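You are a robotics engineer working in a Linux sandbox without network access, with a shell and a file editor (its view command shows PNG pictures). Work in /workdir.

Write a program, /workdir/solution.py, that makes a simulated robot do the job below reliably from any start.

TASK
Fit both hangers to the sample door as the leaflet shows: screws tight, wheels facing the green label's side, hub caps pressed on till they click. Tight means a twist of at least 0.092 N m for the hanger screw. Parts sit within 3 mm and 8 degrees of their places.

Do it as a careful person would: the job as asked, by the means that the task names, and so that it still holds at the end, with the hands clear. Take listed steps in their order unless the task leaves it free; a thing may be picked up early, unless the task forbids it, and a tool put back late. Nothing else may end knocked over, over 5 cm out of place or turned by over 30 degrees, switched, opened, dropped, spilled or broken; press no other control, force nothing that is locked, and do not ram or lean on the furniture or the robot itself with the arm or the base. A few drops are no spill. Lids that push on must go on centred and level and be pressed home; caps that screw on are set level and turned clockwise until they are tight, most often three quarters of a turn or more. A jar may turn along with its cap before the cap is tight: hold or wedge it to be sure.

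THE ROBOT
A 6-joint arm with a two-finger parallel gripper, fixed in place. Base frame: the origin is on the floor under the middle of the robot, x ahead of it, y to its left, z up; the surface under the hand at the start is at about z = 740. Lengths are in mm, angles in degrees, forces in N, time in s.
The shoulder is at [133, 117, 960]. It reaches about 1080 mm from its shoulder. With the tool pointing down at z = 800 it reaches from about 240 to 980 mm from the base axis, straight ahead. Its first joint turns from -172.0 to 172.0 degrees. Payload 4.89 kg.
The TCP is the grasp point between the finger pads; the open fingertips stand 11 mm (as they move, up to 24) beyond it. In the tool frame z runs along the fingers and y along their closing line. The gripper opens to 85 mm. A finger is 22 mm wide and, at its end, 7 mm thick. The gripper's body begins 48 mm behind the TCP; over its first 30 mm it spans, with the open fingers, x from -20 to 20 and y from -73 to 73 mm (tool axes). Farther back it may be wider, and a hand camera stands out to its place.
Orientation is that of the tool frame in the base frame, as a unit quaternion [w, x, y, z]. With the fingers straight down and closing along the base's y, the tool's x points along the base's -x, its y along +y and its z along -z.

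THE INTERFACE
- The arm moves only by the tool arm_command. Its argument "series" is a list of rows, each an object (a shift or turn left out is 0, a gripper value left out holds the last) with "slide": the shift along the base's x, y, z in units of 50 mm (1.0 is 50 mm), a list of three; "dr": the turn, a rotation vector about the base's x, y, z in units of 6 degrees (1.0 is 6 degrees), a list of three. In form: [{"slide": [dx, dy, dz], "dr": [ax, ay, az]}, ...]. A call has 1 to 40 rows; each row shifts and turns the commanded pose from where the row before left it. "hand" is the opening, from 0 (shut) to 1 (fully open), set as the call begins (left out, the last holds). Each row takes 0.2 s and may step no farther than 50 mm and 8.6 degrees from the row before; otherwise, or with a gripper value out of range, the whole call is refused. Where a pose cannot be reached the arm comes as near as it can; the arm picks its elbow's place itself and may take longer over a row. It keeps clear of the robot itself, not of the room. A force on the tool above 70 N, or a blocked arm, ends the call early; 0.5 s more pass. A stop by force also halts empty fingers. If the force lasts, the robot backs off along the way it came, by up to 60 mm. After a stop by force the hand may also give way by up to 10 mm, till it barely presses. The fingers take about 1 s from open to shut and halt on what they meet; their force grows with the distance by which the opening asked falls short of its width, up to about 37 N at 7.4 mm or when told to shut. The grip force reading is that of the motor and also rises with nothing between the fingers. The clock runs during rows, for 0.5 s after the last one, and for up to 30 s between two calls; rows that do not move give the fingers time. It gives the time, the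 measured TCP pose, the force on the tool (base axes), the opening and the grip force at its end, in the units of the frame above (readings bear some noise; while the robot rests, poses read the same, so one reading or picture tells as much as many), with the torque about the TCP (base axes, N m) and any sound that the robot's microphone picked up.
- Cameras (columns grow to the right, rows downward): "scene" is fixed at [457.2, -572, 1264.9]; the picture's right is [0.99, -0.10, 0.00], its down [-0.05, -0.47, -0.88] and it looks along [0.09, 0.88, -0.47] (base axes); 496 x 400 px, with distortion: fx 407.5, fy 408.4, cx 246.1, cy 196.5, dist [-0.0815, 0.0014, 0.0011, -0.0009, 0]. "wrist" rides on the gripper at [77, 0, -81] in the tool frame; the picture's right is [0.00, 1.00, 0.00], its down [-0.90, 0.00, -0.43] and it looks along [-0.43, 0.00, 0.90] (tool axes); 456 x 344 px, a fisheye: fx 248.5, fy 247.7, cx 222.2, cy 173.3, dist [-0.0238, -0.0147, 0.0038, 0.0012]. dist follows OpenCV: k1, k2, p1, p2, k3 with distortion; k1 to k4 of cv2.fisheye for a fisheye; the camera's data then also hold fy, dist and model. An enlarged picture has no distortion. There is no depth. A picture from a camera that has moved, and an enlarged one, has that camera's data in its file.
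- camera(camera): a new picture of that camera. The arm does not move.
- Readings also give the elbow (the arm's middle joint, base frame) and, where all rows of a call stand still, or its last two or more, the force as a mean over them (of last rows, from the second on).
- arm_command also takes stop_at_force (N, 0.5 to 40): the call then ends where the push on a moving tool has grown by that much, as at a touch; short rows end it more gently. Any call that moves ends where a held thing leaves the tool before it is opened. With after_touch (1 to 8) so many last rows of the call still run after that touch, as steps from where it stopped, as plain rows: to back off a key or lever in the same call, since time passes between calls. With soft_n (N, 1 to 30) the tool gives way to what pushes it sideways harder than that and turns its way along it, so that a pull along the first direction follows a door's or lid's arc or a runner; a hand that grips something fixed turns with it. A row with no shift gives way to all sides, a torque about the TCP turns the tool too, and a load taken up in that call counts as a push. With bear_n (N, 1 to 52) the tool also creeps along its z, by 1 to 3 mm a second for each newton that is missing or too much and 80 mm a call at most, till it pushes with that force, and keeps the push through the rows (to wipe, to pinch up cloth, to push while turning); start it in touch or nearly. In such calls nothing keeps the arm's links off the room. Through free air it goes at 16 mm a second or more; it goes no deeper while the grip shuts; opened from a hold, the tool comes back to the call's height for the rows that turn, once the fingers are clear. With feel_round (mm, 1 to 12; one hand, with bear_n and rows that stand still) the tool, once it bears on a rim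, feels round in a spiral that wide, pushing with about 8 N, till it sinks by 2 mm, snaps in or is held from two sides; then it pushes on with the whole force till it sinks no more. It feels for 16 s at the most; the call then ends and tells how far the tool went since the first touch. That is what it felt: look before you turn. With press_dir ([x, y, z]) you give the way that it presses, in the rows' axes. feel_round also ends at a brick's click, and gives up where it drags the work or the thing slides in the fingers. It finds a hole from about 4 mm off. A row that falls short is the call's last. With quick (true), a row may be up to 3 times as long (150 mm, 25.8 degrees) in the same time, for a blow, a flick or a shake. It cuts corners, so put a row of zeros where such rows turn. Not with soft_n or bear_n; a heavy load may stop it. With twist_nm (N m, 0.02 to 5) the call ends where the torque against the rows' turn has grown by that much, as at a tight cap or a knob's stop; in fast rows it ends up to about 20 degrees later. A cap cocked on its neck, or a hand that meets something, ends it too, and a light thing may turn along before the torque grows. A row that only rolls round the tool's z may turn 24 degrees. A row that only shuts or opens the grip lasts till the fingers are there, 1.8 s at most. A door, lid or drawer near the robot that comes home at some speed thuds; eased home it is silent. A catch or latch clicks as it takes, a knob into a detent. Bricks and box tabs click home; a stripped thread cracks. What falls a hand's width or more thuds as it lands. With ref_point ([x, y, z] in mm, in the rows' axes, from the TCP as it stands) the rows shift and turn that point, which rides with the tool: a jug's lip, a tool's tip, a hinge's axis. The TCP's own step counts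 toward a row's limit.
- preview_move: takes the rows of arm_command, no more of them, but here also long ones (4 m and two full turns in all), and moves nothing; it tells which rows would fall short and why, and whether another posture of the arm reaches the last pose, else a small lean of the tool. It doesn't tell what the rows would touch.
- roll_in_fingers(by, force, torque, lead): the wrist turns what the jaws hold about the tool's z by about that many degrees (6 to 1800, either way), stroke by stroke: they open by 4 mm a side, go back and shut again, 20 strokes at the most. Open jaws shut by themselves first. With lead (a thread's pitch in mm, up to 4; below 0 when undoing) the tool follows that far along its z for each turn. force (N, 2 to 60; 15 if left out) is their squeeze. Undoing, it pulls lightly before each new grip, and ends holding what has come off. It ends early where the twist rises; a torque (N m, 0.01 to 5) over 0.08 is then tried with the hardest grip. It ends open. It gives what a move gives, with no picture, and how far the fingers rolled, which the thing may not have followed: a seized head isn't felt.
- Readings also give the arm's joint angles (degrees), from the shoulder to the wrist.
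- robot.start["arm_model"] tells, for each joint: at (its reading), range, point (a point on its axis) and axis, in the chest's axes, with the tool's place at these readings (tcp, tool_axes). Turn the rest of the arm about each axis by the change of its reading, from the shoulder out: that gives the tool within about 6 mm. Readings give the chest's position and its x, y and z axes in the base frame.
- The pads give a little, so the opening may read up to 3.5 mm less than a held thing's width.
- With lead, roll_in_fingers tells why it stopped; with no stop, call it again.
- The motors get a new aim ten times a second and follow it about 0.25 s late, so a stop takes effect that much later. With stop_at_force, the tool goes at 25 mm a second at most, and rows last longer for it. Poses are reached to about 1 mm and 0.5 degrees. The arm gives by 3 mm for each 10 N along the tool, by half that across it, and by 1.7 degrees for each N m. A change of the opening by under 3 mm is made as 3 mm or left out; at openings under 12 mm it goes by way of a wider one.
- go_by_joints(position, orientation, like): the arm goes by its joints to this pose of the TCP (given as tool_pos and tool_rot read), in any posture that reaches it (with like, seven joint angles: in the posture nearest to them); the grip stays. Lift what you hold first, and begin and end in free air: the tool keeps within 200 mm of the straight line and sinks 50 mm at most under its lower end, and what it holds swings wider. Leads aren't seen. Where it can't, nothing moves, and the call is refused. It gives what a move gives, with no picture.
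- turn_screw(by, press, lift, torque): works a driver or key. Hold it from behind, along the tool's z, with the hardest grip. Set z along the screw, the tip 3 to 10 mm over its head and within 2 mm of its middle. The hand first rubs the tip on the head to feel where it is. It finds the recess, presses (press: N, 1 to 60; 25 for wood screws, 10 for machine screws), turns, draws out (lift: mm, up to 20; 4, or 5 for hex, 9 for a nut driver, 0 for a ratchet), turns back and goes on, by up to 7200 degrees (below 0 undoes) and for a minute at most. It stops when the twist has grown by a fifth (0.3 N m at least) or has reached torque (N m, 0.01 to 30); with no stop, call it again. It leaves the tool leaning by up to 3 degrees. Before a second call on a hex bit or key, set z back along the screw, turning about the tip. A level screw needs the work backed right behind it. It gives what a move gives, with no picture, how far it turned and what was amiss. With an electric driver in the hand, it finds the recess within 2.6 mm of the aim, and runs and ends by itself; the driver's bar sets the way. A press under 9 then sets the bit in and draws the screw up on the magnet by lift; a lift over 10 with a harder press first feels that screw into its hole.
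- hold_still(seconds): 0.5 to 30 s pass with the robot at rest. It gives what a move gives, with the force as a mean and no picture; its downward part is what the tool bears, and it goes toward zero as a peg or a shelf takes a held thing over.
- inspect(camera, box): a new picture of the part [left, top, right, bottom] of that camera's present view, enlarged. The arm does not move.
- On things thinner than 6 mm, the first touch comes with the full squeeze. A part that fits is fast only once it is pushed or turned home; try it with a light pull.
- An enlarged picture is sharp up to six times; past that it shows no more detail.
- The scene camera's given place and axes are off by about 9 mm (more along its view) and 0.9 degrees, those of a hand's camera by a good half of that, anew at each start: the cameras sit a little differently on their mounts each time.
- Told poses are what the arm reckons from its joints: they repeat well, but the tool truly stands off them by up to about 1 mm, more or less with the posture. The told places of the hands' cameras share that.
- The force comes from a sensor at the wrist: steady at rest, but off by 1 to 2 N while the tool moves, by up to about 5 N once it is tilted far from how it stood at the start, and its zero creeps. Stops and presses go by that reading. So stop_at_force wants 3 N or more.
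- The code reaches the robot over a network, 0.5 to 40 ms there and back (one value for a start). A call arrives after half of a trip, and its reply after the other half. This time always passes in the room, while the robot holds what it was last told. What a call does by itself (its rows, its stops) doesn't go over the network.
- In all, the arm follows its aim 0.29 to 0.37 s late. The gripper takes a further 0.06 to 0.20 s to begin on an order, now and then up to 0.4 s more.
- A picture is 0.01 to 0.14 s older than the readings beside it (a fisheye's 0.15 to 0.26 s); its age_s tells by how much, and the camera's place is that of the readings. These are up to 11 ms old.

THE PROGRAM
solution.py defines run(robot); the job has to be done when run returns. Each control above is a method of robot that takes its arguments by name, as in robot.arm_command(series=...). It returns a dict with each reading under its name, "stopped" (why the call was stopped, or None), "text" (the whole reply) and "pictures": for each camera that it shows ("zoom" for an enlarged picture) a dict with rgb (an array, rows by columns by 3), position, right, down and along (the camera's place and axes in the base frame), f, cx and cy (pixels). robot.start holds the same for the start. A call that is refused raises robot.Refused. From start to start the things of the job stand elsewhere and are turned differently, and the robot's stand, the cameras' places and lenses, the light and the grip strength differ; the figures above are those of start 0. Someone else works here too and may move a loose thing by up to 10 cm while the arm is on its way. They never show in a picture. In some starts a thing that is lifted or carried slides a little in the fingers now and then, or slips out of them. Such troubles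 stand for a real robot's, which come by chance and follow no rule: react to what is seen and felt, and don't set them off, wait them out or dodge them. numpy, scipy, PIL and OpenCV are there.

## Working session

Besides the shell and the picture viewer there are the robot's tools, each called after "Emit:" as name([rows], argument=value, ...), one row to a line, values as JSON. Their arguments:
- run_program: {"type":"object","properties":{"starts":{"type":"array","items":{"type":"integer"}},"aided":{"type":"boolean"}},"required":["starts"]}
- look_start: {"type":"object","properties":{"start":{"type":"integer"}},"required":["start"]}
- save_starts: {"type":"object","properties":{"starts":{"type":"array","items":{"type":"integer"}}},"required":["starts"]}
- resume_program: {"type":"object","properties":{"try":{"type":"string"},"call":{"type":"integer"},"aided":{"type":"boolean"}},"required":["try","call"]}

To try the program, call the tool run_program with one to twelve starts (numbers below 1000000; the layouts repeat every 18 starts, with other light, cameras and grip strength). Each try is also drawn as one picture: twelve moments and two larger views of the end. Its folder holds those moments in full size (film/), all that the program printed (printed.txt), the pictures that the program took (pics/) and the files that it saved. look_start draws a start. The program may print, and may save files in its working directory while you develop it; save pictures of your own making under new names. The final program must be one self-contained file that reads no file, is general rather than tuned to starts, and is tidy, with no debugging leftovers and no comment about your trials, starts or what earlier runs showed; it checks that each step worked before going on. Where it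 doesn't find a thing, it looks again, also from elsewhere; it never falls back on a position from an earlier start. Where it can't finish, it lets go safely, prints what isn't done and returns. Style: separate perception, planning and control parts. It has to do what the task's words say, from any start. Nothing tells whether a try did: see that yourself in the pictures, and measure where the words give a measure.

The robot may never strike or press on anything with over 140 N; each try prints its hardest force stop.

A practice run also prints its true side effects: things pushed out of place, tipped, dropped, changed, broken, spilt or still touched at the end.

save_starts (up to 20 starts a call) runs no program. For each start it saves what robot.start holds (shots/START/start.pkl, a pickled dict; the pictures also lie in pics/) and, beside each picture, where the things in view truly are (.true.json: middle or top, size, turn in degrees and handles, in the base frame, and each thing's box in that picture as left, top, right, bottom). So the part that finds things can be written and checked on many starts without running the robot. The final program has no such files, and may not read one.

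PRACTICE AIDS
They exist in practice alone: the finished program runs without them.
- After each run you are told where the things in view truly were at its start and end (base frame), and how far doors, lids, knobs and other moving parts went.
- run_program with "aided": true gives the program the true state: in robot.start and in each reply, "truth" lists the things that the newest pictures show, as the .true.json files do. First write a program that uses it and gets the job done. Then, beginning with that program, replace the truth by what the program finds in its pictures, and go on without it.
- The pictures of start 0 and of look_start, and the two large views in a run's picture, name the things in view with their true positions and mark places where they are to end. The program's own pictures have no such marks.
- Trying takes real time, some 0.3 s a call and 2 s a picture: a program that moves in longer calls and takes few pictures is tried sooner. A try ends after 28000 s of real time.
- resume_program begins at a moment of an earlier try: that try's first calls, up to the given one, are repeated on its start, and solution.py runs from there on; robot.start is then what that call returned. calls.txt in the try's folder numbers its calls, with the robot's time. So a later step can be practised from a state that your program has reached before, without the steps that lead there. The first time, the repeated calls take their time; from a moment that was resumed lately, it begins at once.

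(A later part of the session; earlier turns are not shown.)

```bash
cd /workdir; cat src/f_control.py src/g_scout.py
```

```text
# =====================================================================================
# Control: the arm and its camera
# =====================================================================================

GIVE = np.diag([0.15, 0.15, 0.3])  # mm for each N, in the tool frame


class Setback(Exception):
    """A step did not work out."""


class Arm:
    """Moves by absolute poses and keeps the newest readings."""

    def __init__(self, robot):
        self.robot, self.now = robot, robot.start
        self.resting, self.sounds = True, []
        self.chance = np.random.default_rng(1)

    @property
    def T(self):
        w, x, y, z = self.now["tool_rot"]
        return pose(self.now["tool_pos"], Rotation.from_quat([x, y, z, w]).as_matrix())

    @property
    def p(self):
        return np.array(self.now["tool_pos"], float)

    @property
    def opening(self):
        return self.now["opening"]

    @property
    def force(self):
        return np.array(self.now.get("mean force", self.now["contact_force"]), float)

    def call(self, control, **arguments):
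        self.now = getattr(self.robot, control)(**arguments)
        self.resting = control == "hold_still"
        self.sounds += [line for line in self.now["text"].split("\n") if line.startswith("heard")]
        return self.now

    def heard(self, *sounds):
        return any(sound in line for sound in sounds for line in self.sounds)

    def rest(self):
        if not self.resting:
            self.call("hold_still", seconds=0.5)

    @staticmethod
    def rows(A, B, step=40.0, turn_step=8.3):
        d, w = B[:3, 3] - A[:3, 3], turn_vector(B[:3, :3] @ A[:3, :3].T)
        n = int(max(1, np.ceil(norm(d) / step - 0.01), np.ceil(norm(w) / turn_step)))
        return [{"slide": (d / n / 50).tolist(), "dr": (w / n / 6).tolist()}] * n

    def send(self, rows, **options):
        """Run the rows; returns why they were stopped, or None."""
        for i in range(0, len(rows), 40):
            if self.call("arm_command", series=rows[i:i + 40], **options)["stopped"]:
                break
        return self.now["stopped"]

    def reaches(self, poses):
        """Whether the robot itself sees no hindrance on the way through these poses."""
        poses = [self.T, *poses[:-1:len(poses) // 38 + 1], poses[-1]]
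        rows = [row for A, B in zip(poses, poses[1:]) for row in self.rows(A, B, np.inf, np.inf)]
        return "short" not in self.robot.preview_move(series=rows)["text"]

    def go(self, *targets, step=30.0, **options):
        poses = [self.T, *targets]
        return self.send([row for A, B in zip(poses, poses[1:]) for row in self.rows(A, B, step)], **options)

    def shift(self, d, step=10.0, **options):
        return self.send(self.rows(np.eye(4), pose(d), step), **options)

    def set_opening(self, mm):
        self.send([{}], hand=float(np.clip(mm / 85, 0, 1)))

    def settle(self, T, way, point=(0, 0, 0), tolerance=0.3):
        """Bring a point of the tool frame exactly to its place, across the way of approach.

        The joints skip very small steps, so each correction rides on a short move out and back."""
        for i in range(12):
            error = carry(T, point) - carry(self.T, point)
            askew, allowed = turn_vector(T @ inv(self.T)), tolerance + 0.02 * i
            if norm(error - (error @ way) * way) < allowed and abs(error @ way) < 0.9 and norm(askew) < 1.7 * allowed:
                return
            askew *= (0.6 if norm(askew) < 1.2 else 1.0) * (norm(askew) > 1.4 * allowed)
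            error -= np.cross(np.radians(askew), self.T[:3, :3] @ point)
            error *= 0.45 if norm(error) < 1.3 else 0.9
            out = 2.5 * self.chance.choice([-1.0, 1.0], 3)
            out += (-3.0 - out @ way) * way
            if self.send(self.rows(np.eye(4), small_pose(np.r_[out + error, askew])) + [{}] + self.rows(np.eye(4), pose(-out))):
                raise Setback("the hand met something")

    def touch(self, way, distance, force=3.0, step=1.0):
        """Go along a way till something is felt, then rest. Returns whether something was."""
        stopped = self.shift(way * distance, step, stop_at_force=force)
        self.rest()
        return bool(stopped)


class Eye:
    """Takes enlarged pictures with the wrist camera."""

    def __init__(self, arm, start):
        self.arm, self.lens = arm, start["pictures"]["wrist"]
        self.told = inv(arm.T) @ camera_pose(self.lens)
        self.mount = self.told.copy()

    @property
    def sight(self):
        """The camera's mount, tipped to the part of its picture that the fingers leave free."""
        return self.mount @ turned(X, 10)

    def look(self, point, radius):
        """A view of the ball of that radius round the point."""
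        self.arm.rest()
        local = carry(inv(self.arm.T @ self.mount), point)
        rim = lens_pixels(self.lens, local + ring(radius, 0, n=12) @ swing(Z, local).T)
        return self.look_box((rim.max(0) + rim.min(0)) / 2, max(38.0, np.ptp(rim, axis=0).max() / 2))

    def look_box(self, centre, half):
        self.arm.rest()
        size = np.array(self.lens["rgb"].shape[1::-1])
        half = min(half, size.min() / 2)
        centre = np.clip(centre, half, size - half)
        bounds = [int(round(v)) for v in (*(centre - half), *(centre + half))]
        picture = self.arm.robot.inspect(camera="wrist", box=bounds)["pictures"]["zoom"]
        tool = pose(self.arm.p, camera_pose(picture)[:3, :3] @ self.told[:3, :3].T)
        return View(picture, tool, self.mount, hand_blockers(self.arm.opening, tool))

    def aimed(self, point, distance, R):
        """The tool pose, turned as R, that has the point on the camera's axis."""
        camera = pose(R=R) @ self.mount
        return pose(point - distance * camera[:3, 2] - camera[:3, 3], R)


class Rig:
    """The arm, its camera and what it holds (posed in the tool frame), moved along planned routes."""

    def __init__(self, robot):
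        self.arm, self.bench = Arm(robot), Bench()
        self.eye = Eye(self.arm, robot.start)
        self.planner = Planner(Kinematics(robot.start), self.bench)
        self.held = None

    def body(self):
        hand = hand_boxes(self.arm.opening)
        return Boxes.join(hand, self.held.boxes) if self.held else hand

    def travel(self, T, opening=None):
        """Go to a pose, slowly where things are near, to arrive with that opening. Returns whether there was a route."""
        if opening and opening < self.arm.opening - 2:
            self.arm.set_opening(opening)
        for legs in itertools.islice(self.planner.routes(self.arm.T, T, self.body()), 6):
            if legs and not self.arm.reaches(np.concatenate(legs)):
                continue
            rows = []
            for leg in legs:
                strides = np.clip(self.planner.clearance(leg, self.body()) // 11, 1, 3).astype(int)
                i = 0
                while i < len(leg) - 1:
                    j = min(i + strides[i:i + 4].min(), len(leg) - 1)
                    rows += self.arm.rows(leg[i], leg[j])
                    i = j
                rows.append({})
            if rows and (self.arm.send(rows) or norm(self.arm.p - T[:3, 3]) > 5):
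                raise Setback("a move was cut short")
            if opening and opening > self.arm.opening + 1:
                self.arm.set_opening(opening)
            return True
        return False

    def face(self, point, radius, distance, wish=Z, without=()):
        """Bring the camera to where it sees a ball. Returns whether there is such a place."""
        places = self.planner.viewpoints(point, radius, distance, self.eye.sight, self.body(), self.arm.T, wish, without)
        return any(self.travel(T) for T in itertools.islice(places, 0, 60, 5))

    def look(self, point, radius, but=(), loose=True):
        """A view that knows what may stand in its way, but for the given things and perhaps the loose parts."""
        view = self.eye.look(point, radius)
        things = [*self.bench.placed.values(), *(thing for thing in self.bench.loose if loose and thing.kind)]
        view.blockers += [(thing.shape, thing.T, 1.0 if thing in self.bench.loose else -0.5) for thing in things if thing not in but]
        if self.held and self.held not in but:
            view.blockers.append((self.held.shape, view.tool @ self.held.T, 1.0))
        return view


# =====================================================================================
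# Control: looking round
# =====================================================================================

TALLEST, LITTER = 275.0, 35.0


class Scout:
    """Takes the camera round and keeps the knowledge of the bench up to date."""

    def __init__(self, rig):
        self.rig, self.bench, self.zones = rig, rig.bench, rig.planner.zones

    def direction(self, x, y, z):
        """A direction given in the door's axes."""
        return self.bench.door[:3, :3] @ unit([x, y, z])

    def survey(self):
        """Find the door, the leaflet and the driver from high up, then calibrate the camera on the door."""
        rig, bench = self.rig, self.bench
        self.zones["unknown"] = Boxes.round(box((330, 1500), 1500, (TABLE, TABLE + TALLEST)))
        rig.arm.go(shifted(rig.arm.T, [0, 0, max(0.0, TABLE + 370 - rig.arm.p[2])]))
        self.set_door(self.seek_door())
        overviews = []
        self.seek_tall_things(overviews)
        del self.zones["unknown"]
        self.calibrate()
        for view in overviews:
            view.T = view.tool @ rig.eye.mount
        self.note_tall_things(overviews)
        self.study_driver()

    def seek_door(self):
        rig = self.rig
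        for reach, azimuth in itertools.product((470, 400, 560), (15, -25, 50, -60)):
            if not rig.travel(turned(Z, azimuth) @ pose([reach, 0, TABLE + 370], rot(Y, -20) @ DOWN)):
                continue
            for column in (0.49, 0.73, 0.25):
                centre = np.array(rig.eye.lens["rgb"].shape[1::-1]) * [column, 0.44]
                for guess in green_labels(rig.eye.look_box(centre, 85), TABLE):
                    door = find_door(rig.eye.look(carry(guess, [0, 0, -40]), 230), TABLE)
                    if door is not None:
                        return door
        raise Setback("the door is not to be seen")

    def set_door(self, T):
        self.bench.placed.update(door=Thing(DOOR, T), feet=Thing(DOOR_FEET, T))
        self.zones["walls"] = NO_GO.at(T)
        self.zones["litter"] = Boxes.round(WORK_SPACE * [1, 1, 0] + np.sign(WORK_SPACE) * [0, 0, LITTER] - [0, 0, DOOR_HEIGHT]).at(T)

    def seek_tall_things(self, views):
        for side, (x, y) in itertools.product((0.5, 0.1, 0.9), ((180, -180), (-200, -180), (0, -150), (-330, 0), (330, 0))):
            spot = carry(self.bench.door, [x, y, -DOOR_HEIGHT])
            if self.rig.face(spot, 1, 620, self.direction(0, side, 1)):
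                views.append(self.rig.look(spot, 420, but=[self.bench.placed.get(name) for name in ("leaflet", "block", "driver")]))
            if len(views) > 1 and self.note_tall_things(views):
                return
        raise Setback("the leaflet or the driver is not to be seen")

    def note_tall_things(self, views):
        """Place the leaflet and the driver as these views show them. Returns whether both show."""
        leaflet = find_leaflet(views, self.bench.door, self.bench.table)
        block = next((T for T in (find_driver(view, self.bench.table) for view in views[::-1]) if T is not None), None)
        if leaflet is not None:
            self.bench.placed["leaflet"] = Thing(LEAFLET, leaflet, boxes=LEAFLET_BOXES)
        if block is not None:
            self.set_driver(block, block @ IN_BLOCK)
        return leaflet is not None and block is not None

    def set_driver(self, block, driver):
        self.bench.placed.update(block=Thing(TOOL_BLOCK, block), driver=Thing(DRIVER, driver, boxes=DRIVER_BOXES))

    def calibrate(self):
        """Fit the camera's mount, the door and the table's height to close views from many sides."""
        rig, door, views = self.rig, self.bench.placed["door"], []
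        postures = ((0, -42, 170), (0, 25, 150), (75, 0, 190), (150, 10, 170), (-75, 0, 160), (-40, -25, 260), (40, -20, 200), (-140, 10, 200))
        for i, (yaw, lean, distance) in enumerate(postures):
            for x in RECESSES[::(-1) ** i]:
                spot = carry(door.T, [x, 0, 0])
                if len(views) < 11 and rig.travel(rig.eye.aimed(spot, distance, door.T[:3, :3] @ rot(Z, yaw - 90) @ rot(Y, lean) @ DOWN)):
                    views.append(rig.look(spot, 75, but=[door]))
        if len(views) < 5:
            raise Setback("the door cannot be seen from near")
        rig.eye.mount, T = calibrate(views, rig.eye.told, door.T)
        log('calibrated', len(views), (inv(rig.eye.told) @ rig.eye.mount)[:3, 3], T[:3, 3], turn_vector(T), np.array([edge_score([v], DOOR, T)[0] for v in views]))  #DBG
        self.bench.table = T[2, 3] - DOOR_HEIGHT
        self.set_door(pose(T[:3, 3], rot(Z, heading(T[:3, 0]))))

    def study_driver(self):
        """Look closely at the driver in its block, wherever near its last place it now stands."""
        rig, bench = self.rig, self.bench
        for radius, side in ((150, (0, 0.5, 1)), (260, (0, 0.4, 1)), (260, (-0.5, 0.2, 1)), (400, (0.3, 0.3, 1))):
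            both = [bench.placed["block"], bench.placed["driver"]]
            spot = carry(both[0].T, [0, 0, 120])
            if not rig.face(spot, 1, 230 + radius, self.direction(*side), both):
                continue
            view = rig.look(spot, radius, but=both)
            T = find_driver(view, bench.table)
            if T is not None:
                driver = fit_pose([view], DRIVER, T @ IN_BLOCK, (2, 2, 0, 0, 0, 2))
                view.blockers.append((DRIVER, driver, 0.5))
                self.set_driver(fit_pose([view], TOOL_BLOCK, T, (2, 2, 0, 0, 0, 2)), driver)
                log('driver', driver[:3, 3], heading(driver[:3, 0]), bench.placed['block'].T[:3, 3], heading(bench.placed['block'].T[:3, 0]))  #DBG
                return
        raise Setback("the driver is not to be seen")

    def take_in(self, view):
        """Bring the list of loose things up to date with a view of the table."""
        bench = self.bench
        bare, things = split_table(view, bench.door, bench.table)
        scale = view.scale(view.on_level(view.size / 2, bench.table))
        for thing in list(bench.loose):
            own = view.silhouette(thing.shape, thing.T)
            if own.any() and bare[own].mean() > (0.2 if thing.kind else 0.6):
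                if not thing.kind or slide_search([view], thing.shape, thing.T, X, Y, 2.5, 0.5)[1] < 0.42:
                    bench.forget(thing)
        for blob in pieces(things):
            for thing in bench.loose:
                blob &= ~view.silhouette(thing.shape, thing.T, 5 * scale)
            blob = thick(blob, 3.5 * scale)
            if blob.any():
                place, halves = footprint(view, blob, bench.table)
                if halves.min() > SLIVER:
                    self.examine(place[:3, 3], min(halves.max(), 100))

    def examine(self, spot, radius):
        bench = self.bench
        found = things_at(self.rig.look(spot, radius + 45), spot, radius, bench.door, bench.table)
        for thing in found:
            bench.add(thing)
        log('examined', spot.round(), [(t.kind.name if t.kind else np.ptp(t.shape.corners, axis=0).round(), t.middle[:2].round()) for t in found])  #DBG

    def scan(self, near, enough, side=(0, 0.1, 1)):
        """Go over the table, outward from a place, till enough is found. Returns whether it is."""
        cells = self.bench.cells()
        while len(cells) and not enough():
            first = cells[np.argmin(np.linalg.norm(cells - near, axis=1))]
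            spot = first
            for _ in range(2):
                spot = cells[(np.linalg.norm(cells - spot, axis=1) < 190) & (np.linalg.norm(cells - first, axis=1) < 300)].mean(0)
            spot = cells[np.argmin(np.linalg.norm(cells - spot, axis=1))]
            seen = np.zeros(len(cells), bool)
            if self.rig.face(spot, 12, 440, self.direction(*side)):
                view = self.rig.look(spot, 200, loose=False)
                self.take_in(view)
                seen = view.within(~view.covered(), cells) & view.inside(view.pixels(cells), 8)
            if seen.sum() < 4:
                seen |= np.linalg.norm(cells - spot, axis=1) < 60
            log('scan', carry(inv(self.bench.door), spot).round(), seen.sum(), len(cells))  #DBG
            cells = cells[~seen]
        return enough()

    def seek(self, near, enough):
        """Scan the table, and again from other sides if need be."""
        for side in ((0, 0.1, 1), (0.45, 0.3, 1), (-0.45, -0.1, 1)):
            if self.scan(near, enough, side):
                return True
            self.bench.forget(*self.bench.parts(None))
        return False

    def study(self, part):
        """Look at a loose part and its neighbours from near. Returns whether it is there."""
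        rig, spot, radius = self.rig, part.middle, part.shape.radius
        if not rig.face(spot, radius, 290, self.direction(0, 0.1, 1), [part]):
            self.bench.forget(part)
            return False
        self.take_in(rig.look(spot, 130, loose=False))
        if part not in self.bench.loose:
            return False
        views = [rig.look(spot, radius + 15, but=[part])]
        if rig.face(spot, radius, 200, self.direction(0, 0.8, 1), [part]):
            views.append(rig.look(spot, radius + 15, but=[part]))
        T = find_lie(views, part.kind, spot, self.bench.table)
        if T is None:
            self.bench.forget(part)
            return False
        part.T, part.troubles = T, part.troubles + 1
        return True

    def find(self, kind, near):
        """A loose part of that kind, freshly studied."""
        self.bench.forget(*(part for part in self.bench.parts(kind) if part.troubles > 2))
        for _ in range(6):
            if not self.seek(near, lambda: self.bench.parts(kind)):
                break
            part = min(self.bench.parts(kind), key=lambda thing: norm(thing.middle - near) + 300 * thing.troubles)
            near = part.middle
            if self.study(part):
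                return part
        raise Setback(f"no {kind.name} is to be seen")

    def shortfall(self, site, place, depth):
        """How far the part at a site stands short of that place, or None if it is not there."""
        rig, shape = self.rig, site.kind.shape
        home, way = self.bench.door @ place, self.direction(*site.way)
        spot, own = carry(home, shape.middle) - way * depth / 2, [self.bench.placed.get(site.name)]
        for side in ((0, 1, 1), (0.7, 0.6, 1), (-0.7, 0.6, 1)):
            if rig.face(carry(home, shape.middle) + [0, 0, shape.radius], 1, 180, self.direction(*side), own):
                view = rig.look(spot, shape.radius + depth / 2 + 8, but=own)
                T, score = find_fitted(view, shape, home, way, depth)
                short = ((carry(home, shape.corners) - carry(T, shape.corners)) @ way).max()
                log('check', site.name, round(score, 2), 'short', round(short, 2), (T - home)[:3, 3], turn_vector(T @ inv(home)), draw=(view, shape, T))  #DBG
                if score > 0.42:
                    return short
        return None
```

```bash
cd /workdir; cat src/h_fitter.py
```

```text
# =====================================================================================
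# Control: handling the parts
# =====================================================================================

NUDGES = ((0, 0), (0, 0), (1, 0), (-1, 0), (0, 1), (0, -1), (2, 0), (-2, 0))


class Fitter:
    """Picks parts up, lays them down and puts them into their sites."""

    def __init__(self, rig, scout):
        self.rig, self.arm, self.bench, self.scout = rig, rig.arm, rig.bench, scout
        self.grasper = Grasper(rig.planner)
        self.hold = None

    def fetch(self, site, near):
        """Take a part so that it can go into the site, laying it anew or pushing it into the open first where that is needed."""
        for _ in range(6):
            part = self.scout.find(site.kind, near)
            holds = self.grasper.direct_holds(part, site)
            staging = None if holds and holds[0].cost < FAIR_HOLD else self.grasper.staging(part, site)
            log('holds', part.kind.name, carry(inv(self.bench.door), part.middle).round(), len(holds), holds[:1] and describe(holds[0], part), 'staging', staging and (describe(staging[0], part), staging[1][:3, 3], staging[2]))  #DBG
            if staging:
                self.pick(part, staging[:1])
                near = self.set_down([staging[1:]])
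            elif holds:
                return self.pick(part, holds[:10])
            else:
                near = self.shove(part)
        raise Setback(f"a {site.kind.name} cannot be laid right")

    def shove(self, part):
        """Push a part into the open. Returns where to look for it."""
        rig, arm = self.rig, self.arm
        arm.set_opening(0)
        for W, d in self.grasper.shoves(part)[:30:3]:
            if rig.travel(shifted(W, [0, 0, HOVER])):
                log('shove', W[:3, 3], W[:3, 2], d)  #DBG
                if not arm.go(shifted(W, [0, 0, 3]), step=4, stop_at_force=5):
                    arm.settle(shifted(W, [0, 0, 3]), -Z, tolerance=0.6)
                    arm.touch(-Z, 7)
                    arm.shift([0, 0, 1.5])
                    arm.shift(d, step=4, stop_at_force=7)
                arm.shift([0, 0, W[2, 3] + HOVER - arm.p[2]], step=7)
                part.T = shifted(part.T, (arm.p - W[:3, 3]) * [1, 1, 0])
                arm.set_opening(30)
                return part.middle
        raise Setback(f"the hand cannot get at a {part.kind.name}")

    def pick(self, part, holds):
        rig, arm, shape = self.rig, self.arm, part.shape
        hold = next((h for h in holds if rig.travel(shifted(part.T @ inv(h.G), [0, 0, HOVER]), h.opening)), None)
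        if hold is None:
            raise Setback(f"there is no way to a {part.kind.name}")
        view = rig.look(part.middle, shape.radius + 12, but=[part])
        turn = 0 if part.kind.round and abs(part.T[2, 2]) > 0.99 else 4
        T = fit_pose([view], shape, slide_search([view], shape, part.T, X, Y, 3, 0.5)[0], (2, 2, 0, 0, 0, turn))
        log('last look', (T - part.T)[:3, 3], turn_vector(T @ inv(part.T))[2].round(1), np.array(edge_score([view], shape, T)), draw=(view, shape, T))  #DBG
        if edge_score([view], shape, T)[0] < 0.38:
            raise Setback(f"a {part.kind.name} has been moved")
        try:
            self.grip(part, T, hold)
        finally:
            arm.shift([0, 0, (T @ inv(hold.G))[2, 3] + HOVER - arm.p[2]], step=7)
        self.check_grip()

    def grip(self, part, T, hold):
        """Go down round a part and shut the fingers on it. Low holds take their height from a touch of the table."""
        arm, W = self.arm, T @ inv(hold.G)
        above = shifted(W, [0, 0, 3])
        arm.go(shifted(W, [0, 0, 30]), step=10)
        if arm.go(above, step=4, stop_at_force=8):
            raise Setback(f"the hand met something at a {part.kind.name}")
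        arm.settle(above, -Z)
        rise = hold.gap + (finger_reach(hold.grip.width) - finger_reach(hold.opening)) * -W[2, 2]
        if hold.gap < 3 and arm.touch(-Z, arm.p[2] - W[2, 3] + rise + 2.5):
            T = shifted(T, [0, 0, np.clip(arm.p[2] + rise - W[2, 3], -1.5, 1.5)])
            log('table', round(arm.p[2] + rise - W[2, 3], 2), 'rise', round(rise, 2))  #DBG
        arm.shift([0, 0, (T @ inv(hold.G))[2, 3] - arm.p[2]])
        arm.set_opening(0)
        off = carry(inv(arm.T) @ T, hold.grip.centre) - carry(hold.G, hold.grip.centre)
        log('gripped', arm.opening, off)  #DBG
        if not -2.5 < arm.opening - hold.grip.width < 1.5:
            arm.set_opening(hold.opening)
            raise Setback(f"the fingers missed a {part.kind.name}")
        self.bench.forget(part)
        self.hold, self.rig.held = hold, Thing(part.shape, shifted(hold.G, off * [1, 0, 1]), part.kind)

    def check_grip(self):
        """See where the part sits between the pads; a part that has left them, or slid far, is a setback."""
        held, grip = self.rig.held, self.hold.grip
        self.arm.rest()
        if abs(self.arm.opening - grip.width) > 2.5:
            raise Setback(f"a {held.kind.name} slipped")
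        view = self.rig.look(carry(self.arm.T, held.middle), held.shape.radius + 14, but=[held])
        G, score = find_in_hand([view], held.shape, held.T, grip.centre)
        log(draw=(view, held.shape, view.tool @ G))  #DBG
        if score > 0.38:
            held.T = G
        if score < 0.3 or norm(carry(G, grip.centre) - carry(self.hold.G, grip.centre)) > 4:
            raise Setback(f"a {held.kind.name} slid in the fingers")

    def release(self, retreat):
        self.arm.set_opening(self.hold.opening)
        self.rig.held = self.hold = None
        self.arm.shift(retreat, step=7)

    def set_down(self, places):
        """Lay the held part at the first of these places that there is a way to. Returns where it lies."""
        rig, arm, held = self.rig, self.arm, self.rig.held
        for T, drop in places:
            W = shifted(T @ inv(self.hold.G), [0, 0, drop])
            if rig.travel(shifted(W, [0, 0, HOVER])):
                if not arm.go(shifted(W, [0, 0, 6]), step=4, stop_at_force=5):
                    arm.touch(-Z, 10)
                arm.shift([0, 0, 1])
                self.release([0, 0, HOVER])
                self.bench.loose.append(Thing(held.shape, T, held.kind))
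                return T[:3, 3]
        raise Setback(f"there is no place for a {held.kind.name}")

    def empty_hand(self):
        """Lay down what is still in the fingers. Returns where to look for it."""
        held = self.rig.held
        self.arm.call("hold_still", seconds=1.5)
        if self.arm.opening < 2:
            self.rig.held = self.hold = None
            self.arm.set_opening(20)
            return self.arm.p
        spots = self.grasper.free_spots(self.arm.p)
        layings = filter(None, (self.grasper.laying(held.kind, self.hold, rest) for rest in held.kind.rests))
        return self.set_down((T, drop) for lying, drop in layings for T in self.grasper.set_downs(self.hold, lying, drop, spots)[::3])

    def insert(self, site):
        """Put the held part into its site and let it go."""
        arm, way = self.arm, self.scout.direction(*site.way)
        home = self.approach(site, way)
        try:
            self.seat(site, home, way)
        except Setback:
            arm.shift(-way * (site.depth + STANDOFF - (home @ inv(self.rig.held.T) - arm.T)[:3, 3] @ way), step=4)
            raise
        self.release(-WITHDRAW * arm.T[:3, 2])
        return home

    def approach(self, site, way):
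        """Bring the part before its site, sighting the site on the way. Returns the part's pose at home."""
        rig, host, shape = self.rig, self.bench.placed[site.host], site.kind.shape
        for home, _ in self.grasper.goals(site, self.hold._replace(G=rig.held.T))[:6]:
            outside, views = shifted(home @ inv(rig.held.T), -way * (site.depth + STANDOFF)), []
            for rise in (45, 0):
                if rig.travel(shifted(outside, [0, 0, rise])):
                    views.append(rig.look(carry(home, shape.middle), shape.radius + 20, but=[host]))
            if norm(self.arm.p - outside[:3, 3]) < 5:
                self.check_grip()
                axes = swing(Z, carry(home, shape.middle) - views[-1].eye)
                T = fit_pose(views, host.shape, host.T, (0.8, 0.8, 0, 0, 0, 0), axes, (2.5, 2.0, 1.2, 0.7, 0.4, 0.3))
                log('host', (T - host.T)[:3, 3], np.array(edge_score(views, host.shape, T)), 'q', self.arm.now['joint angles'], draw=(views[-1], host.shape, T))  #DBG
                return shifted(home, (T - host.T)[:3, 3])
        raise Setback(f"there is no way to the {site.name}")

    def seat(self, site, home, way):
        """Feel the part into its site, aiming anew after each miss."""
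        arm, held = self.arm, self.rig.held
        inward = home[:3, :3].T @ way
        lead = held.shape.middle + inward * ((held.shape.corners - held.shape.middle) @ inward).max()
        ray = unit(carry(home, lead) - (home @ inv(held.T) @ self.rig.eye.mount)[:3, 3])
        across = unit(np.cross(way, ray))
        axes = np.c_[np.cross(across, way), across, way]
        for nudge in NUDGES:
            W = shifted(home @ inv(held.T), axes[:, :2] @ nudge * site.play)
            ready = shifted(W, -way * (site.depth + 3))
            if arm.go(ready, step=4, stop_at_force=6):
                break
            arm.sounds.clear()
            arm.settle(ready, way, carry(held.T, lead), min(0.35, 0.5 * site.play))
            for force in site.forces:
                arm.touch(way, (W[:3, 3] - arm.p) @ way + 5, force)
                short = (W[:3, 3] - arm.p) @ way
                log('touch', nudge, force, 'short', round(short, 2), (arm.T - W)[:3, 3], turn_vector(arm.T @ inv(W)), arm.force)  #DBG
                if short < -3.5:
                    raise Setback(f"the {site.name} is not where it was felt for")
                if short < min(site.depth / 2.7, 2.2):
                    return
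            if abs(ray @ way) > 0.5:
                self.sight_on_rim(site, home, axes)
            arm.shift(-way * (site.depth + 3 - short), step=4)
            if abs(ray @ way) <= 0.5:
                self.check_grip()
        raise Setback(f"the {site.name} does not go in")

    def sight_on_rim(self, site, home, axes):
        """Correct the held part's pose while it rests on the mouth of its site, which fixes its distance."""
        held, way = self.rig.held, axes[:, 2]
        view = self.rig.look(carry(self.arm.T, held.middle), held.shape.radius + 6, but=[held])
        T = view.tool @ held.T
        if site.kind is BRACKETS:
            T = shifted(T, way * ((home - T)[:3, 3] @ way - site.depth))
        T = slide_search([view], held.shape, T, axes[:, 0], axes[:, 1], 5, 0.25)[0]
        T = fit_pose([view], held.shape, T, (2, 2, 0, 0, 0, 0 if held.kind.round else 2), axes, (0.6, 0.4, 0.3))
        log('on rim', (T - home)[:3, 3], turn_vector(T @ inv(home)), np.array(edge_score([view], held.shape, T)), draw=(view, held.shape, T))  #DBG
        if edge_score([view], held.shape, T)[0] > 0.4:
            held.T = inv(view.tool) @ T

    def press(self, point, way, force):
        """Press straight on a point with the shut fingertips till there is a click or that force. Returns whether it clicked."""
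        rig, arm = self.rig, self.arm
        arm.set_opening(0)
        W = next((W for W in self.grasper.pokes(point, way, arm.T) if rig.travel(shifted(W, -way * POKE_STANDOFF))), None)
        if W is None:
            raise Setback("there is no way to press a part home")
        arm.sounds.clear()
        arm.settle(shifted(W, -way * POKE_STANDOFF), way, tolerance=0.6)
        idle, give = arm.force, W[:3, :3] @ GIVE @ W[:3, :3].T
        arm.touch(way, POKE_STANDOFF + 6, 4)
        log('poke', (arm.T - W)[:3, 3], turn_vector(W @ inv(pose(R=DOWN))), arm.force - idle)  #DBG
        for _ in range(25):
            push = idle - arm.force
            if arm.heard("snap", "click") or push @ way > force or (arm.p - W[:3, 3]) @ way > 9:
                break
            arm.shift(give @ (6 * way - 0.6 * (push - (push @ way) * way)))
        log('pressed', (arm.T - W)[:3, 3], arm.force - idle, arm.sounds)  #DBG
        clicked = arm.heard("snap", "click")
        arm.shift(give @ (arm.force - idle), step=3)
        arm.go(shifted(W, -way * POKE_STANDOFF), step=5)
        return clicked


# =====================================================================================
# Control: the electric driver
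# =====================================================================================

class Driver:
    """Takes the driver from its block, drives screws with it and puts it back."""

    GRIP_HEIGHT, OPENING = DRIVER_LENGTH - 15, 70.0

    def __init__(self, rig, scout):
        self.rig, self.arm, self.bench, self.scout = rig, rig.arm, rig.bench, scout

    def take(self):
        """Grip it from above, with the camera on a side from which the way bar does not hide the tip."""
        rig, arm = self.rig, self.arm
        self.scout.study_driver()
        driver = self.bench.placed["driver"]
        tools = [pose([0, 0, self.GRIP_HEIGHT], rot(Z, yaw) @ DOWN) for yaw in (90, 270, 0, 180)]
        slack = rig.planner.kinematics.slack(rig.planner.kinematics.joints(driver.T @ np.array(tools)))
        room = rig.planner.clearance(driver.T @ np.array(tools), hand_boxes(self.OPENING), [driver])
        order = [i for i in np.argsort(np.arange(4) // 2 * 100 - slack) if room[i] > 5]
        tool = next((tools[i] for i in order if rig.travel(shifted(driver.T @ tools[i], [0, 0, 65]), self.OPENING)), None)
        if tool is None:
            raise Setback("there is no way to the driver")
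        view = rig.look(carry(driver.T, [0, 0, 190]), 55, but=[driver])
        T = fit_pose([view], DRIVER, driver.T, (2, 2, 0, 0, 0, 2), reaches=(4, 2, 1.2, 0.7, 0.4))
        log('driver top', (T - driver.T)[:3, 3], turn_vector(T @ inv(driver.T)), np.array(edge_score([view], DRIVER, T)), draw=(view, DRIVER, T))  #DBG
        if edge_score([view], DRIVER, T)[0] < 0.38:
            raise Setback("the driver has been moved")
        W = T @ tool
        arm.go(shifted(W, [0, 0, 45]))
        if not arm.go(W, step=4, stop_at_force=8):
            arm.settle(W, -Z, tolerance=0.4)
            arm.set_opening(0)
        if abs(arm.opening - DRIVER_WIDTH) > 2.5:
            arm.set_opening(self.OPENING)
            arm.go(shifted(W, [0, 0, 65]), step=10)
            raise Setback("the fingers missed the driver")
        self.bench.forget(driver)
        rig.held = Thing(DRIVER, inv(tool), boxes=DRIVER_BOXES)
        arm.shift([0, 0, BLOCK_HEIGHT + 30], step=8)

    def check_grip(self):
        """See where the tip is. Returns how far the driver leans in the fingers."""
        rig, held = self.rig, self.rig.held
        self.arm.rest()
        if abs(self.arm.opening - DRIVER_WIDTH) > 2.5:
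            raise Setback("the driver slipped")
        views = [rig.look(carry(self.arm.T @ held.T, [0, 0, z]), 40, but=[held]) for z in (60, self.GRIP_HEIGHT)]
        T = views[0].tool @ find_in_hand(views, DRIVER, held.T, [0, 0, self.GRIP_HEIGHT])[0]
        T = fit_pose(views, DRIVER, T, (1, 0.4, 1, 0.4, 1, 0.5), views[0].tool[:3, :3])
        log('driver in hand', (inv(views[0].tool) @ T)[:3, 3], turn_vector(inv(views[0].tool) @ T @ inv(held.T)), np.array(edge_score(views, DRIVER, T)), draw=(views[0], DRIVER, T))  #DBG
        log(draw=(views[1], DRIVER, T))  #DBG
        held.T = inv(views[0].tool) @ T
        return angle_between(held.T[:3, 2], -Z)

    def upright_over(self, point, R):
        """The tool pose, turned as R, that has the tip at the point."""
        return pose(point - R @ self.rig.held.T[:3, 3], R)

    def drive(self, site):
        """Drive the screw that stands at a site. Returns whether it sank home and resists the twist that is asked."""
        rig, arm, screw = self.rig, self.arm, self.bench.placed[site.name]
        head = carry(screw.T, [0, 0, SCREW.corners[:, 2].max()])
        poses = np.array([self.upright_over(head + [0, 0, 35], rot(Z, yaw) @ DOWN) for yaw in range(0, 360, 20)])
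        q = rig.planner.kinematics.joints(poses)
        room = np.minimum(rig.planner.clearance(pose([0, 0, -50]) @ poses, hand_boxes(DRIVER_WIDTH)), 30)
        order = np.argsort(np.abs(q[:, 5]) / 10 - room)
        R = next((poses[i, :3, :3] for i in order[:6] if room[i] > 8 and rig.travel(poses[i])), None)
        if R is None or self.check_grip() > 3:
            raise Setback(f"the driver cannot be set on the {site.name}")
        ready = self.upright_over(head + [0, 0, 6], R)
        if arm.go(ready, step=4, stop_at_force=5):
            arm.shift([0, 0, 30])
            return False
        arm.settle(ready, -Z, rig.held.T[:3, 3], 0.5)
        arm.sounds.clear()
        arm.call("turn_screw", by=3600, press=12, lift=4, torque=0.3)
        sunk = ready[2, 3] - arm.p[2]
        log('driven', round(sunk, 1), arm.now['stopped'], arm.sounds, (arm.T - ready)[:3, 3], turn_vector(arm.T @ inv(ready)))  #DBG
        tight = sunk > 6 + SCREW_STANDING - SCREW_TIGHT and arm.heard("click") and self.twist() > 1.5 * TIGHT_TWIST
        arm.shift(-45 * arm.T[:3, 2], step=6)
        return tight

    def twist(self):
        """The torque with which the screw resists a slight turn of the driver."""
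        arm, most, steps = self.arm, 0.0, 0
        while most < 2 * TIGHT_TWIST and steps < 4:
            arm.send(arm.rows(np.eye(4), turned(Z, -0.8)))
            most, steps = max(most, arm.now["torque"][2]), steps + 1
        arm.send(arm.rows(np.eye(4), turned(Z, 0.8 * steps)))
        log('twist', most, steps, arm.now['torque'])  #DBG
        return most

    def put_back(self):
        rig, arm, block = self.rig, self.arm, self.bench.placed["block"]
        R = block.T[:3, :3] @ rig.held.T[:3, :3].T
        R = swing(R[:, 2], -Z) @ R
        if not rig.travel(self.upright_over(carry(block.T, [0, 0, BLOCK_HEIGHT + 45]), R)):
            raise Setback("there is no way to the driver's block")
        self.check_grip()
        view = rig.look(carry(block.T, [0, 0, BLOCK_HEIGHT]), 75, but=[block])
        T = fit_pose([view], TOOL_BLOCK, slide_search([view], TOOL_BLOCK, block.T, X, Y, 6, 1)[0], (2, 2, 0, 0, 0, 2))
        log('block', (T - block.T)[:3, 3], np.array(edge_score([view], TOOL_BLOCK, T)), draw=(view, TOOL_BLOCK, T))  #DBG
        R = swing(R @ rig.held.T[:3, 2], Z) @ R
        for nudge in NUDGES[1:]:
            ready = self.upright_over(carry(T, [*np.multiply(nudge, 2.0), BLOCK_HEIGHT + 6]), R)
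            arm.go(ready, step=8)
            arm.settle(ready, -Z, rig.held.T[:3, 3], 0.4)
            for force in (5, 8):
                arm.touch(-Z, carry(arm.T, rig.held.T[:3, 3])[2] - self.bench.table, force, step=2.5)
                height = carry(arm.T, rig.held.T[:3, 3])[2] - self.bench.table
                log('driver down', nudge, force, round(height, 1), arm.force)  #DBG
                if height < 20:
                    arm.set_opening(self.OPENING)
                    self.scout.set_driver(T, T @ IN_BLOCK)
                    rig.held = None
                    arm.shift(-70 * arm.T[:3, 2], step=10)
                    return
            arm.go(ready, step=6)
        raise Setback("the driver does not go into its block")
```

```bash
cd /workdir; cat src/i_job.py dev/dh.py dev/lib.py dev/mk3.sh dev/res.sh dev/sum.sh dev/ed.py
```

```text
# =====================================================================================
# The job
# =====================================================================================

class Job:
    """Follows the leaflet: brackets, screws, posts, wheels, caps."""

    def __init__(self, robot):
        self.rig = Rig(robot)
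        self.bench, self.scout = self.rig.bench, Scout(self.rig)
        self.fitter, self.driver = Fitter(self.rig, self.scout), Driver(self.rig, self.scout)
        self.sites, self.done = leaflet_sites(), set()

    def sites_of(self, kind):
        return [site for site in self.sites if site.kind is kind]

    def look_round(self):
        self.scout.survey()
        self.scout.scan(self.bench.door[:3, 3], lambda: all(len(self.bench.parts(kind)) >= len(self.sites_of(kind)) for kind in KINDS))

    def assemble(self):
        for kind in KINDS:
            if kind is SCREWS:
                self.screw_down()
            for site in self.sites_of(kind):
                if site.name not in self.done:
                    self.install(site)
                    self.done.add(site.name)

    def install(self, site):
        """Fit a part at a site, and see that it sits there."""
        near = carry(self.bench.door, site.place[:3, 3])
        for _ in range(10):
            try:
                log('==== install', site.name)  #DBG
                self.fitter.fetch(site, near)
                home = self.fitter.insert(site)
                if self.secure(site, home):
                    return
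            except Setback as why:
                log('SETBACK', why, self.rig.arm.now['stopped'], self.rig.arm.sounds)  #DBG
                if self.rig.held:
                    near = self.fitter.empty_hand()
        raise Setback(f"the {site.name} could not be fitted")

    def secure(self, site, home):
        """Press a part that was let go at its site where it needs that. Returns whether it is seen to sit there."""
        way, clicked = self.scout.direction(*site.way), site.kind is not CAPS
        self.bench.placed[site.name] = Thing(site.kind.shape, self.bench.door @ site.place, site.kind)
        for _ in range(4):
            clicked = clicked or self.fitter.press(carry(home, [0, 0, CAP.corners[:, 2].max()]), way, 50)
            short = self.scout.shortfall(site, site.place, site.depth)
            if short is None:
                break
            if clicked:
                return True
        del self.bench.placed[site.name]
        return False

    def screw_down(self):
        """Stand the screws in their holes, then drive them."""
        for _ in range(4):
            sites = [site for site in self.sites_of(SCREWS) if site.name not in self.done]
            if not sites:
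                return
            for site in sites:
                if site.name not in self.bench.placed:
                    self.install(site)
            log('==== drive')  #DBG
            try:
                self.driver.take()
                for site in sites:
                    if self.driver.drive(site):
                        self.done.add(site.name)
                        self.bench.placed[site.name].T = shifted(self.bench.door @ site.place, [0, 0, SCREW_TIGHT - SCREW_STANDING])
            except Setback as why:
                log('SETBACK', why, self.rig.arm.now['stopped'], self.rig.arm.sounds)  #DBG
            if self.rig.held:
                self.driver.put_back()
        raise Setback("the screws could not be driven")

    def leave(self):
        self.rig.face(self.bench.door[:3, 3], 1, 450, self.scout.direction(0, 0.6, 1))


def run(robot):
    job = Job(robot)
    try:
        job.look_round()
        job.assemble()
    except (Setback, robot.Refused) as why:
        print(f"Stopped: {why}.")
    job.leave()
    missing = [site.name for site in job.sites if site.name not in job.done]
    print("Not done: " + ", ".join(missing) + "." if missing else "Both hangers are fitted.")


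np.set_printoptions(precision=2,suppress=True,linewidth=200)
import pickle,time
TRUTH=[]; NC=[0]; T0=time.time()
def log(*a,draw=None):
    if a:
        with open('log.txt','a') as f: f.write(_re.sub(r'np\.float\d+\(([^)]*)\)|array\(([^)]*)\)',lambda m:m.group(1) or m.group(2),' '.join(map(str,(f'[{NC[0]}]',)+a)))+'\n')
    if draw:
        view,sh,T=draw; im=view.rgb[:,:,::-1].copy()
        for p in view.outline(sh,T)[1]: cv2.circle(im,tuple((p*16).round().astype(int)),8,(0,255,0) if sh is CAP else (0,0,255),-1,cv2.LINE_AA,4)
        cv2.imwrite(f'o{view.n:04d}.jpg',im)
        name={id(BRACKET):'bracket',id(SCREW):'hanger screw',id(POST):'post',id(WHEEL):'wheel',id(CAP):'cap',id(DRIVER):'screwdriver',id(TOOL_BLOCK):'tool block'}.get(id(sh),'door')
        m=carry(T,[0,0,153] if sh is DRIVER else sh.middle); c=[np.array(t['centre']) for t in TRUTH if t['name'].endswith(name) and 'centre' in t]
        if c:
            e=min(c,key=lambda p:norm(p-m))-m
            if norm(e)>1.6: _log('      truth-est',name,e.round(1),'tool',(e@view.tool[:3,:3]).round(1))
class Count:
    def __init__(s,r): s.r=r; s.start=r.start; s.Refused=r.Refused
    def __getattr__(s,k):
        def f(**kw):
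            NC[0]+=1; out=getattr(s.r,k)(**kw)
            if out.get('truth') and k=='inspect': TRUTH[:]=out['truth']
            if k!='preview_move':
                st=out.get('stopped'); h=[l for l in out['text'].split('\n') if l.startswith('heard')]
                if h or (st and 'stop_at_force' not in kw and k!='turn_screw'): log('   !',k,st,h)
            return out
        return f
_lb=Eye.look_box
def _look_box(self,*a,**k):
    v=_lb(self,*a,**k); v.n=NC[0]
    pickle.dump(dict(jpg=cv2.imencode('.png',v.rgb)[1],tool=v.tool,T=v.T,f=v.f,c=v.centre,op=self.arm.opening),open(f'v{NC[0]:04d}.pkl','wb')); return v
Eye.look_box=_look_box
_run=run
def run(robot):
    _run(Count(robot)); log('real',round(time.time()-T0),'cpu',round(time.process_time()))
def describe(h,part):
    W=part.T@inv(h.G); return dict(lean=round(angle_between(W[:3,2],-Z)),az=round(heading(-W[:3,2])),camup=bool(W[2,0]>-.01),w=h.grip.width,op=h.opening,cost=round(float(h.cost),1))
import re as _re
def _dump(job):
    b=job.bench; st={k:v for k,v in job.start.items() if k!='truth'}; w=dict(st['pictures']['wrist']); w['rgb']=np.zeros(w['rgb'].shape[:2]+(0,),np.uint8); st['pictures']={'wrist':w}
    pickle.dump(dict(start=st,mount=job.rig.eye.mount,table=b.table,placed={k:t.T for k,t in b.placed.items()},loose=[(t.kind and t.kind.name,t.T,None if t.kind else t.shape.corners) for t in b.loose],done=job.done,now={k:v for k,v in job.rig.arm.now.items() if k!='pictures'}),open(f's{NC[0]:04d}.pkl','wb'))
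_ji=Job.__init__
def _init(self,robot):
    _ji(self,robot); self.start=robot.start; JOB[:]=[self]
JOB=[]; Job.__init__=_init
_log=log
def log(*a,draw=None):
    if a and str(a[0]).startswith('====') and not JOB[0].rig.held: _dump(JOB[0])
    _log(*a,draw=draw)
def restore(robot,d):
    now=robot.start; robot.start=d['start']; job=Job(robot); job.rig.arm.now=now; job.rig.arm.resting=False; b=job.bench; K={k.name:k for k in KINDS}
    job.rig.eye.mount=d['mount']; b.table=d['table']; P=d['placed']; job.scout.set_door(P['door']); job.scout.set_driver(P['block'],P['driver'])
    b.placed['leaflet']=Thing(LEAFLET,P['leaflet'],boxes=LEAFLET_BOXES); job.done=d['done']
    for s in job.sites:
        if s.name in P: b.placed[s.name]=Thing(s.kind.shape,P[s.name],s.kind)
    b.loose=[Thing(K[k].shape,T,K[k]) if k else Thing(Shape([c],step=100),T) for k,T,c in d['loose']]
    return job
import glob,os,sys,json,pickle
for _f in sorted(glob.glob('/workdir/src/*.py')): exec(compile(open(_f).read(),_f,'exec'))
from mont import mont
np.set_printoptions(precision=2,suppress=True,linewidth=170)
def loadpic(f):
    c=json.load(open(f[:-4]+'.json'))
    for k in ('position','right','down','along'): c[k]=np.array(c[k])
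    c['rgb']=cv2.imread(f)[:,:,::-1].copy(); c['file']=f
    return c
def draw(view,items,k=1):
    im=cv2.resize(view.rgb[:,:,::-1].copy(),None,fx=k,fy=k,interpolation=cv2.INTER_CUBIC)
    for sh,T in items:
        for p in view.outline(sh,T)[1]:
            cv2.circle(im,tuple((((p+.5)*k-.5)*16).round().astype(int)),10,(0,0,255) if im[int(p[1]*k),int(p[0]*k),2]<1.5*im[int(p[1]*k),int(p[0]*k),1] else (0,255,0),-1,cv2.LINE_AA,4)
    return im
def loadview(f):
    d=pickle.load(open(f,'rb'))
    if 'jpg' in d: d['rgb']=cv2.imdecode(d['jpg'],1)
    v=View(dict(rgb=d['rgb'],f=d['f'],cx=d['c'][0],cy=d['c'][1]),d['tool'],inv(d['tool'])@d['T'])
    v.blockers=hand_blockers(d['op'],v.tool); v.d=d
    return v
def survey(s):
    d=glob.glob(f'/workdir/runs/03[789]_start{s}'); d=[x for x in sorted(d) if os.path.exists(x+'/door.npy')][-1]
    return np.load(d+'/door.npy'),[loadview(f) for f in sorted(glob.glob(d+'/v*.pkl'))]
def tiles(s):
    M,D,L,B=pickle.load(open('/workdir/dev/cal18.pkl','rb'))[s]
    vs=[v for v in survey(s)[1] if v.d['tag']=='t']
    for v in vs:
        v.T=v.tool@M; v.blockers+=[(DOOR,D,0),(DOOR_FEET,D,0),(LEAFLET,L,0),(PARKED_DRIVER,B,1)]
    return D,L,B,vs
def log(*a,draw=None):
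    if a and os.environ.get('V'): print(*a)
def describe(h,part):
    W=part.T@inv(h.G); return dict(lean=round(angle_between(W[:3,2],-Z)),az=round(heading(-W[:3,2])),camup=bool(W[2,0]>-.01),w=h.grip.width,op=h.opening,cost=round(float(h.cost),1))
class Fake:
    class Refused(Exception): pass
def state(f,view=None):
    d=pickle.load(open(f,'rb')); r=Fake(); r.start=d['start']; job=Job(r); b=job.bench; K={k.name:k for k in KINDS}
    job.rig.eye.mount=d['mount']; b.table=d['table']; P=d['placed']; job.scout.set_door(P['door']); job.scout.set_driver(P['block'],P['driver'])
    b.placed['leaflet']=Thing(LEAFLET,P['leaflet'],boxes=LEAFLET_BOXES); job.done=d['done']
    for s in job.sites:
        if s.name in P: b.placed[s.name]=Thing(s.kind.shape,P[s.name],s.kind)
    b.loose=[Thing(K[k].shape,T,K[k]) if k else Thing(Shape([c],step=100),T) for k,T,c in d['loose']]
    if 'now' in d: job.rig.arm.now=d['now']
    if view:
        v=loadview(view); q=Rotation.from_matrix(v.tool[:3,:3]).as_quat(); job.rig.arm.now=dict(tool_pos=v.tool[:3,3],tool_rot=q[[3,0,1,2]],opening=v.d['op'])
    return job
def listing(job):
    D=job.bench.door
    for t in job.bench.loose: print(t.kind.name if t.kind else np.ptp(t.shape.corners,axis=0).round(),carry(inv(D),t.middle)[:2].round(),end='; ')
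    print()
#!/bin/bash
cd /workdir; cat src/*.py dev/dh.py ${1:+dev/$1} > solution.py; python -m pyflakes solution.py 2>/dev/null | head; python -c "import runpy; runpy.run_path('solution.py')"
#!/bin/bash
# res.sh RUN CALL [xN.py]: solution.py that goes on from the state saved at that call (xN.py may define go(job))
cd /workdir; python - "$@" <<'P'
import sys,base64
d=open(f'runs/{sys.argv[1]}/s{int(sys.argv[2]):04d}.pkl','rb').read()
open('dev/_r.py','w').write(f'''
import base64
def go(job): job.assemble()
def run(robot):
    NC[0]={int(sys.argv[2])}; job=restore(Count(robot),pickle.loads(base64.b64decode({base64.b64encode(d)!r})))
    try: go(job)
    except Setback as why: log('STOPPED',why)
    log('done',len(job.done))
'''+(open('dev/'+sys.argv[3]).read() if len(sys.argv)>3 else ''))
P
dev/mk3.sh _r.py
#!/bin/bash
# sum.sh RUNDIR...: the notable lines of the logs
for d in "$@"; do echo "## $d"; grep -E "SETBACK|STOPPED|Stopped|Not done|Both|real|Error|Traceback|  ! (arm|hold)" $d/log.txt $d/printed.txt -hs | grep -v "heard: snap'\]$" | cut -c1-150; done

import os; os.chdir('/workdir')
def edit(p,*pairs):
    p='src/'+p; s=open(p).read()
    for a,b in pairs:
        assert s.count(a)==1,(p,a[:60],s.count(a)); s=s.replace(a,b)
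    open(p,'w').write(s)
def between(p,a,b,new):
    p='src/'+p; s=open(p).read(); i=s.index(a); j=s.index(b,i+1) if b else len(s); open(p,'w').write(s[:i]+new+s[j:])
```

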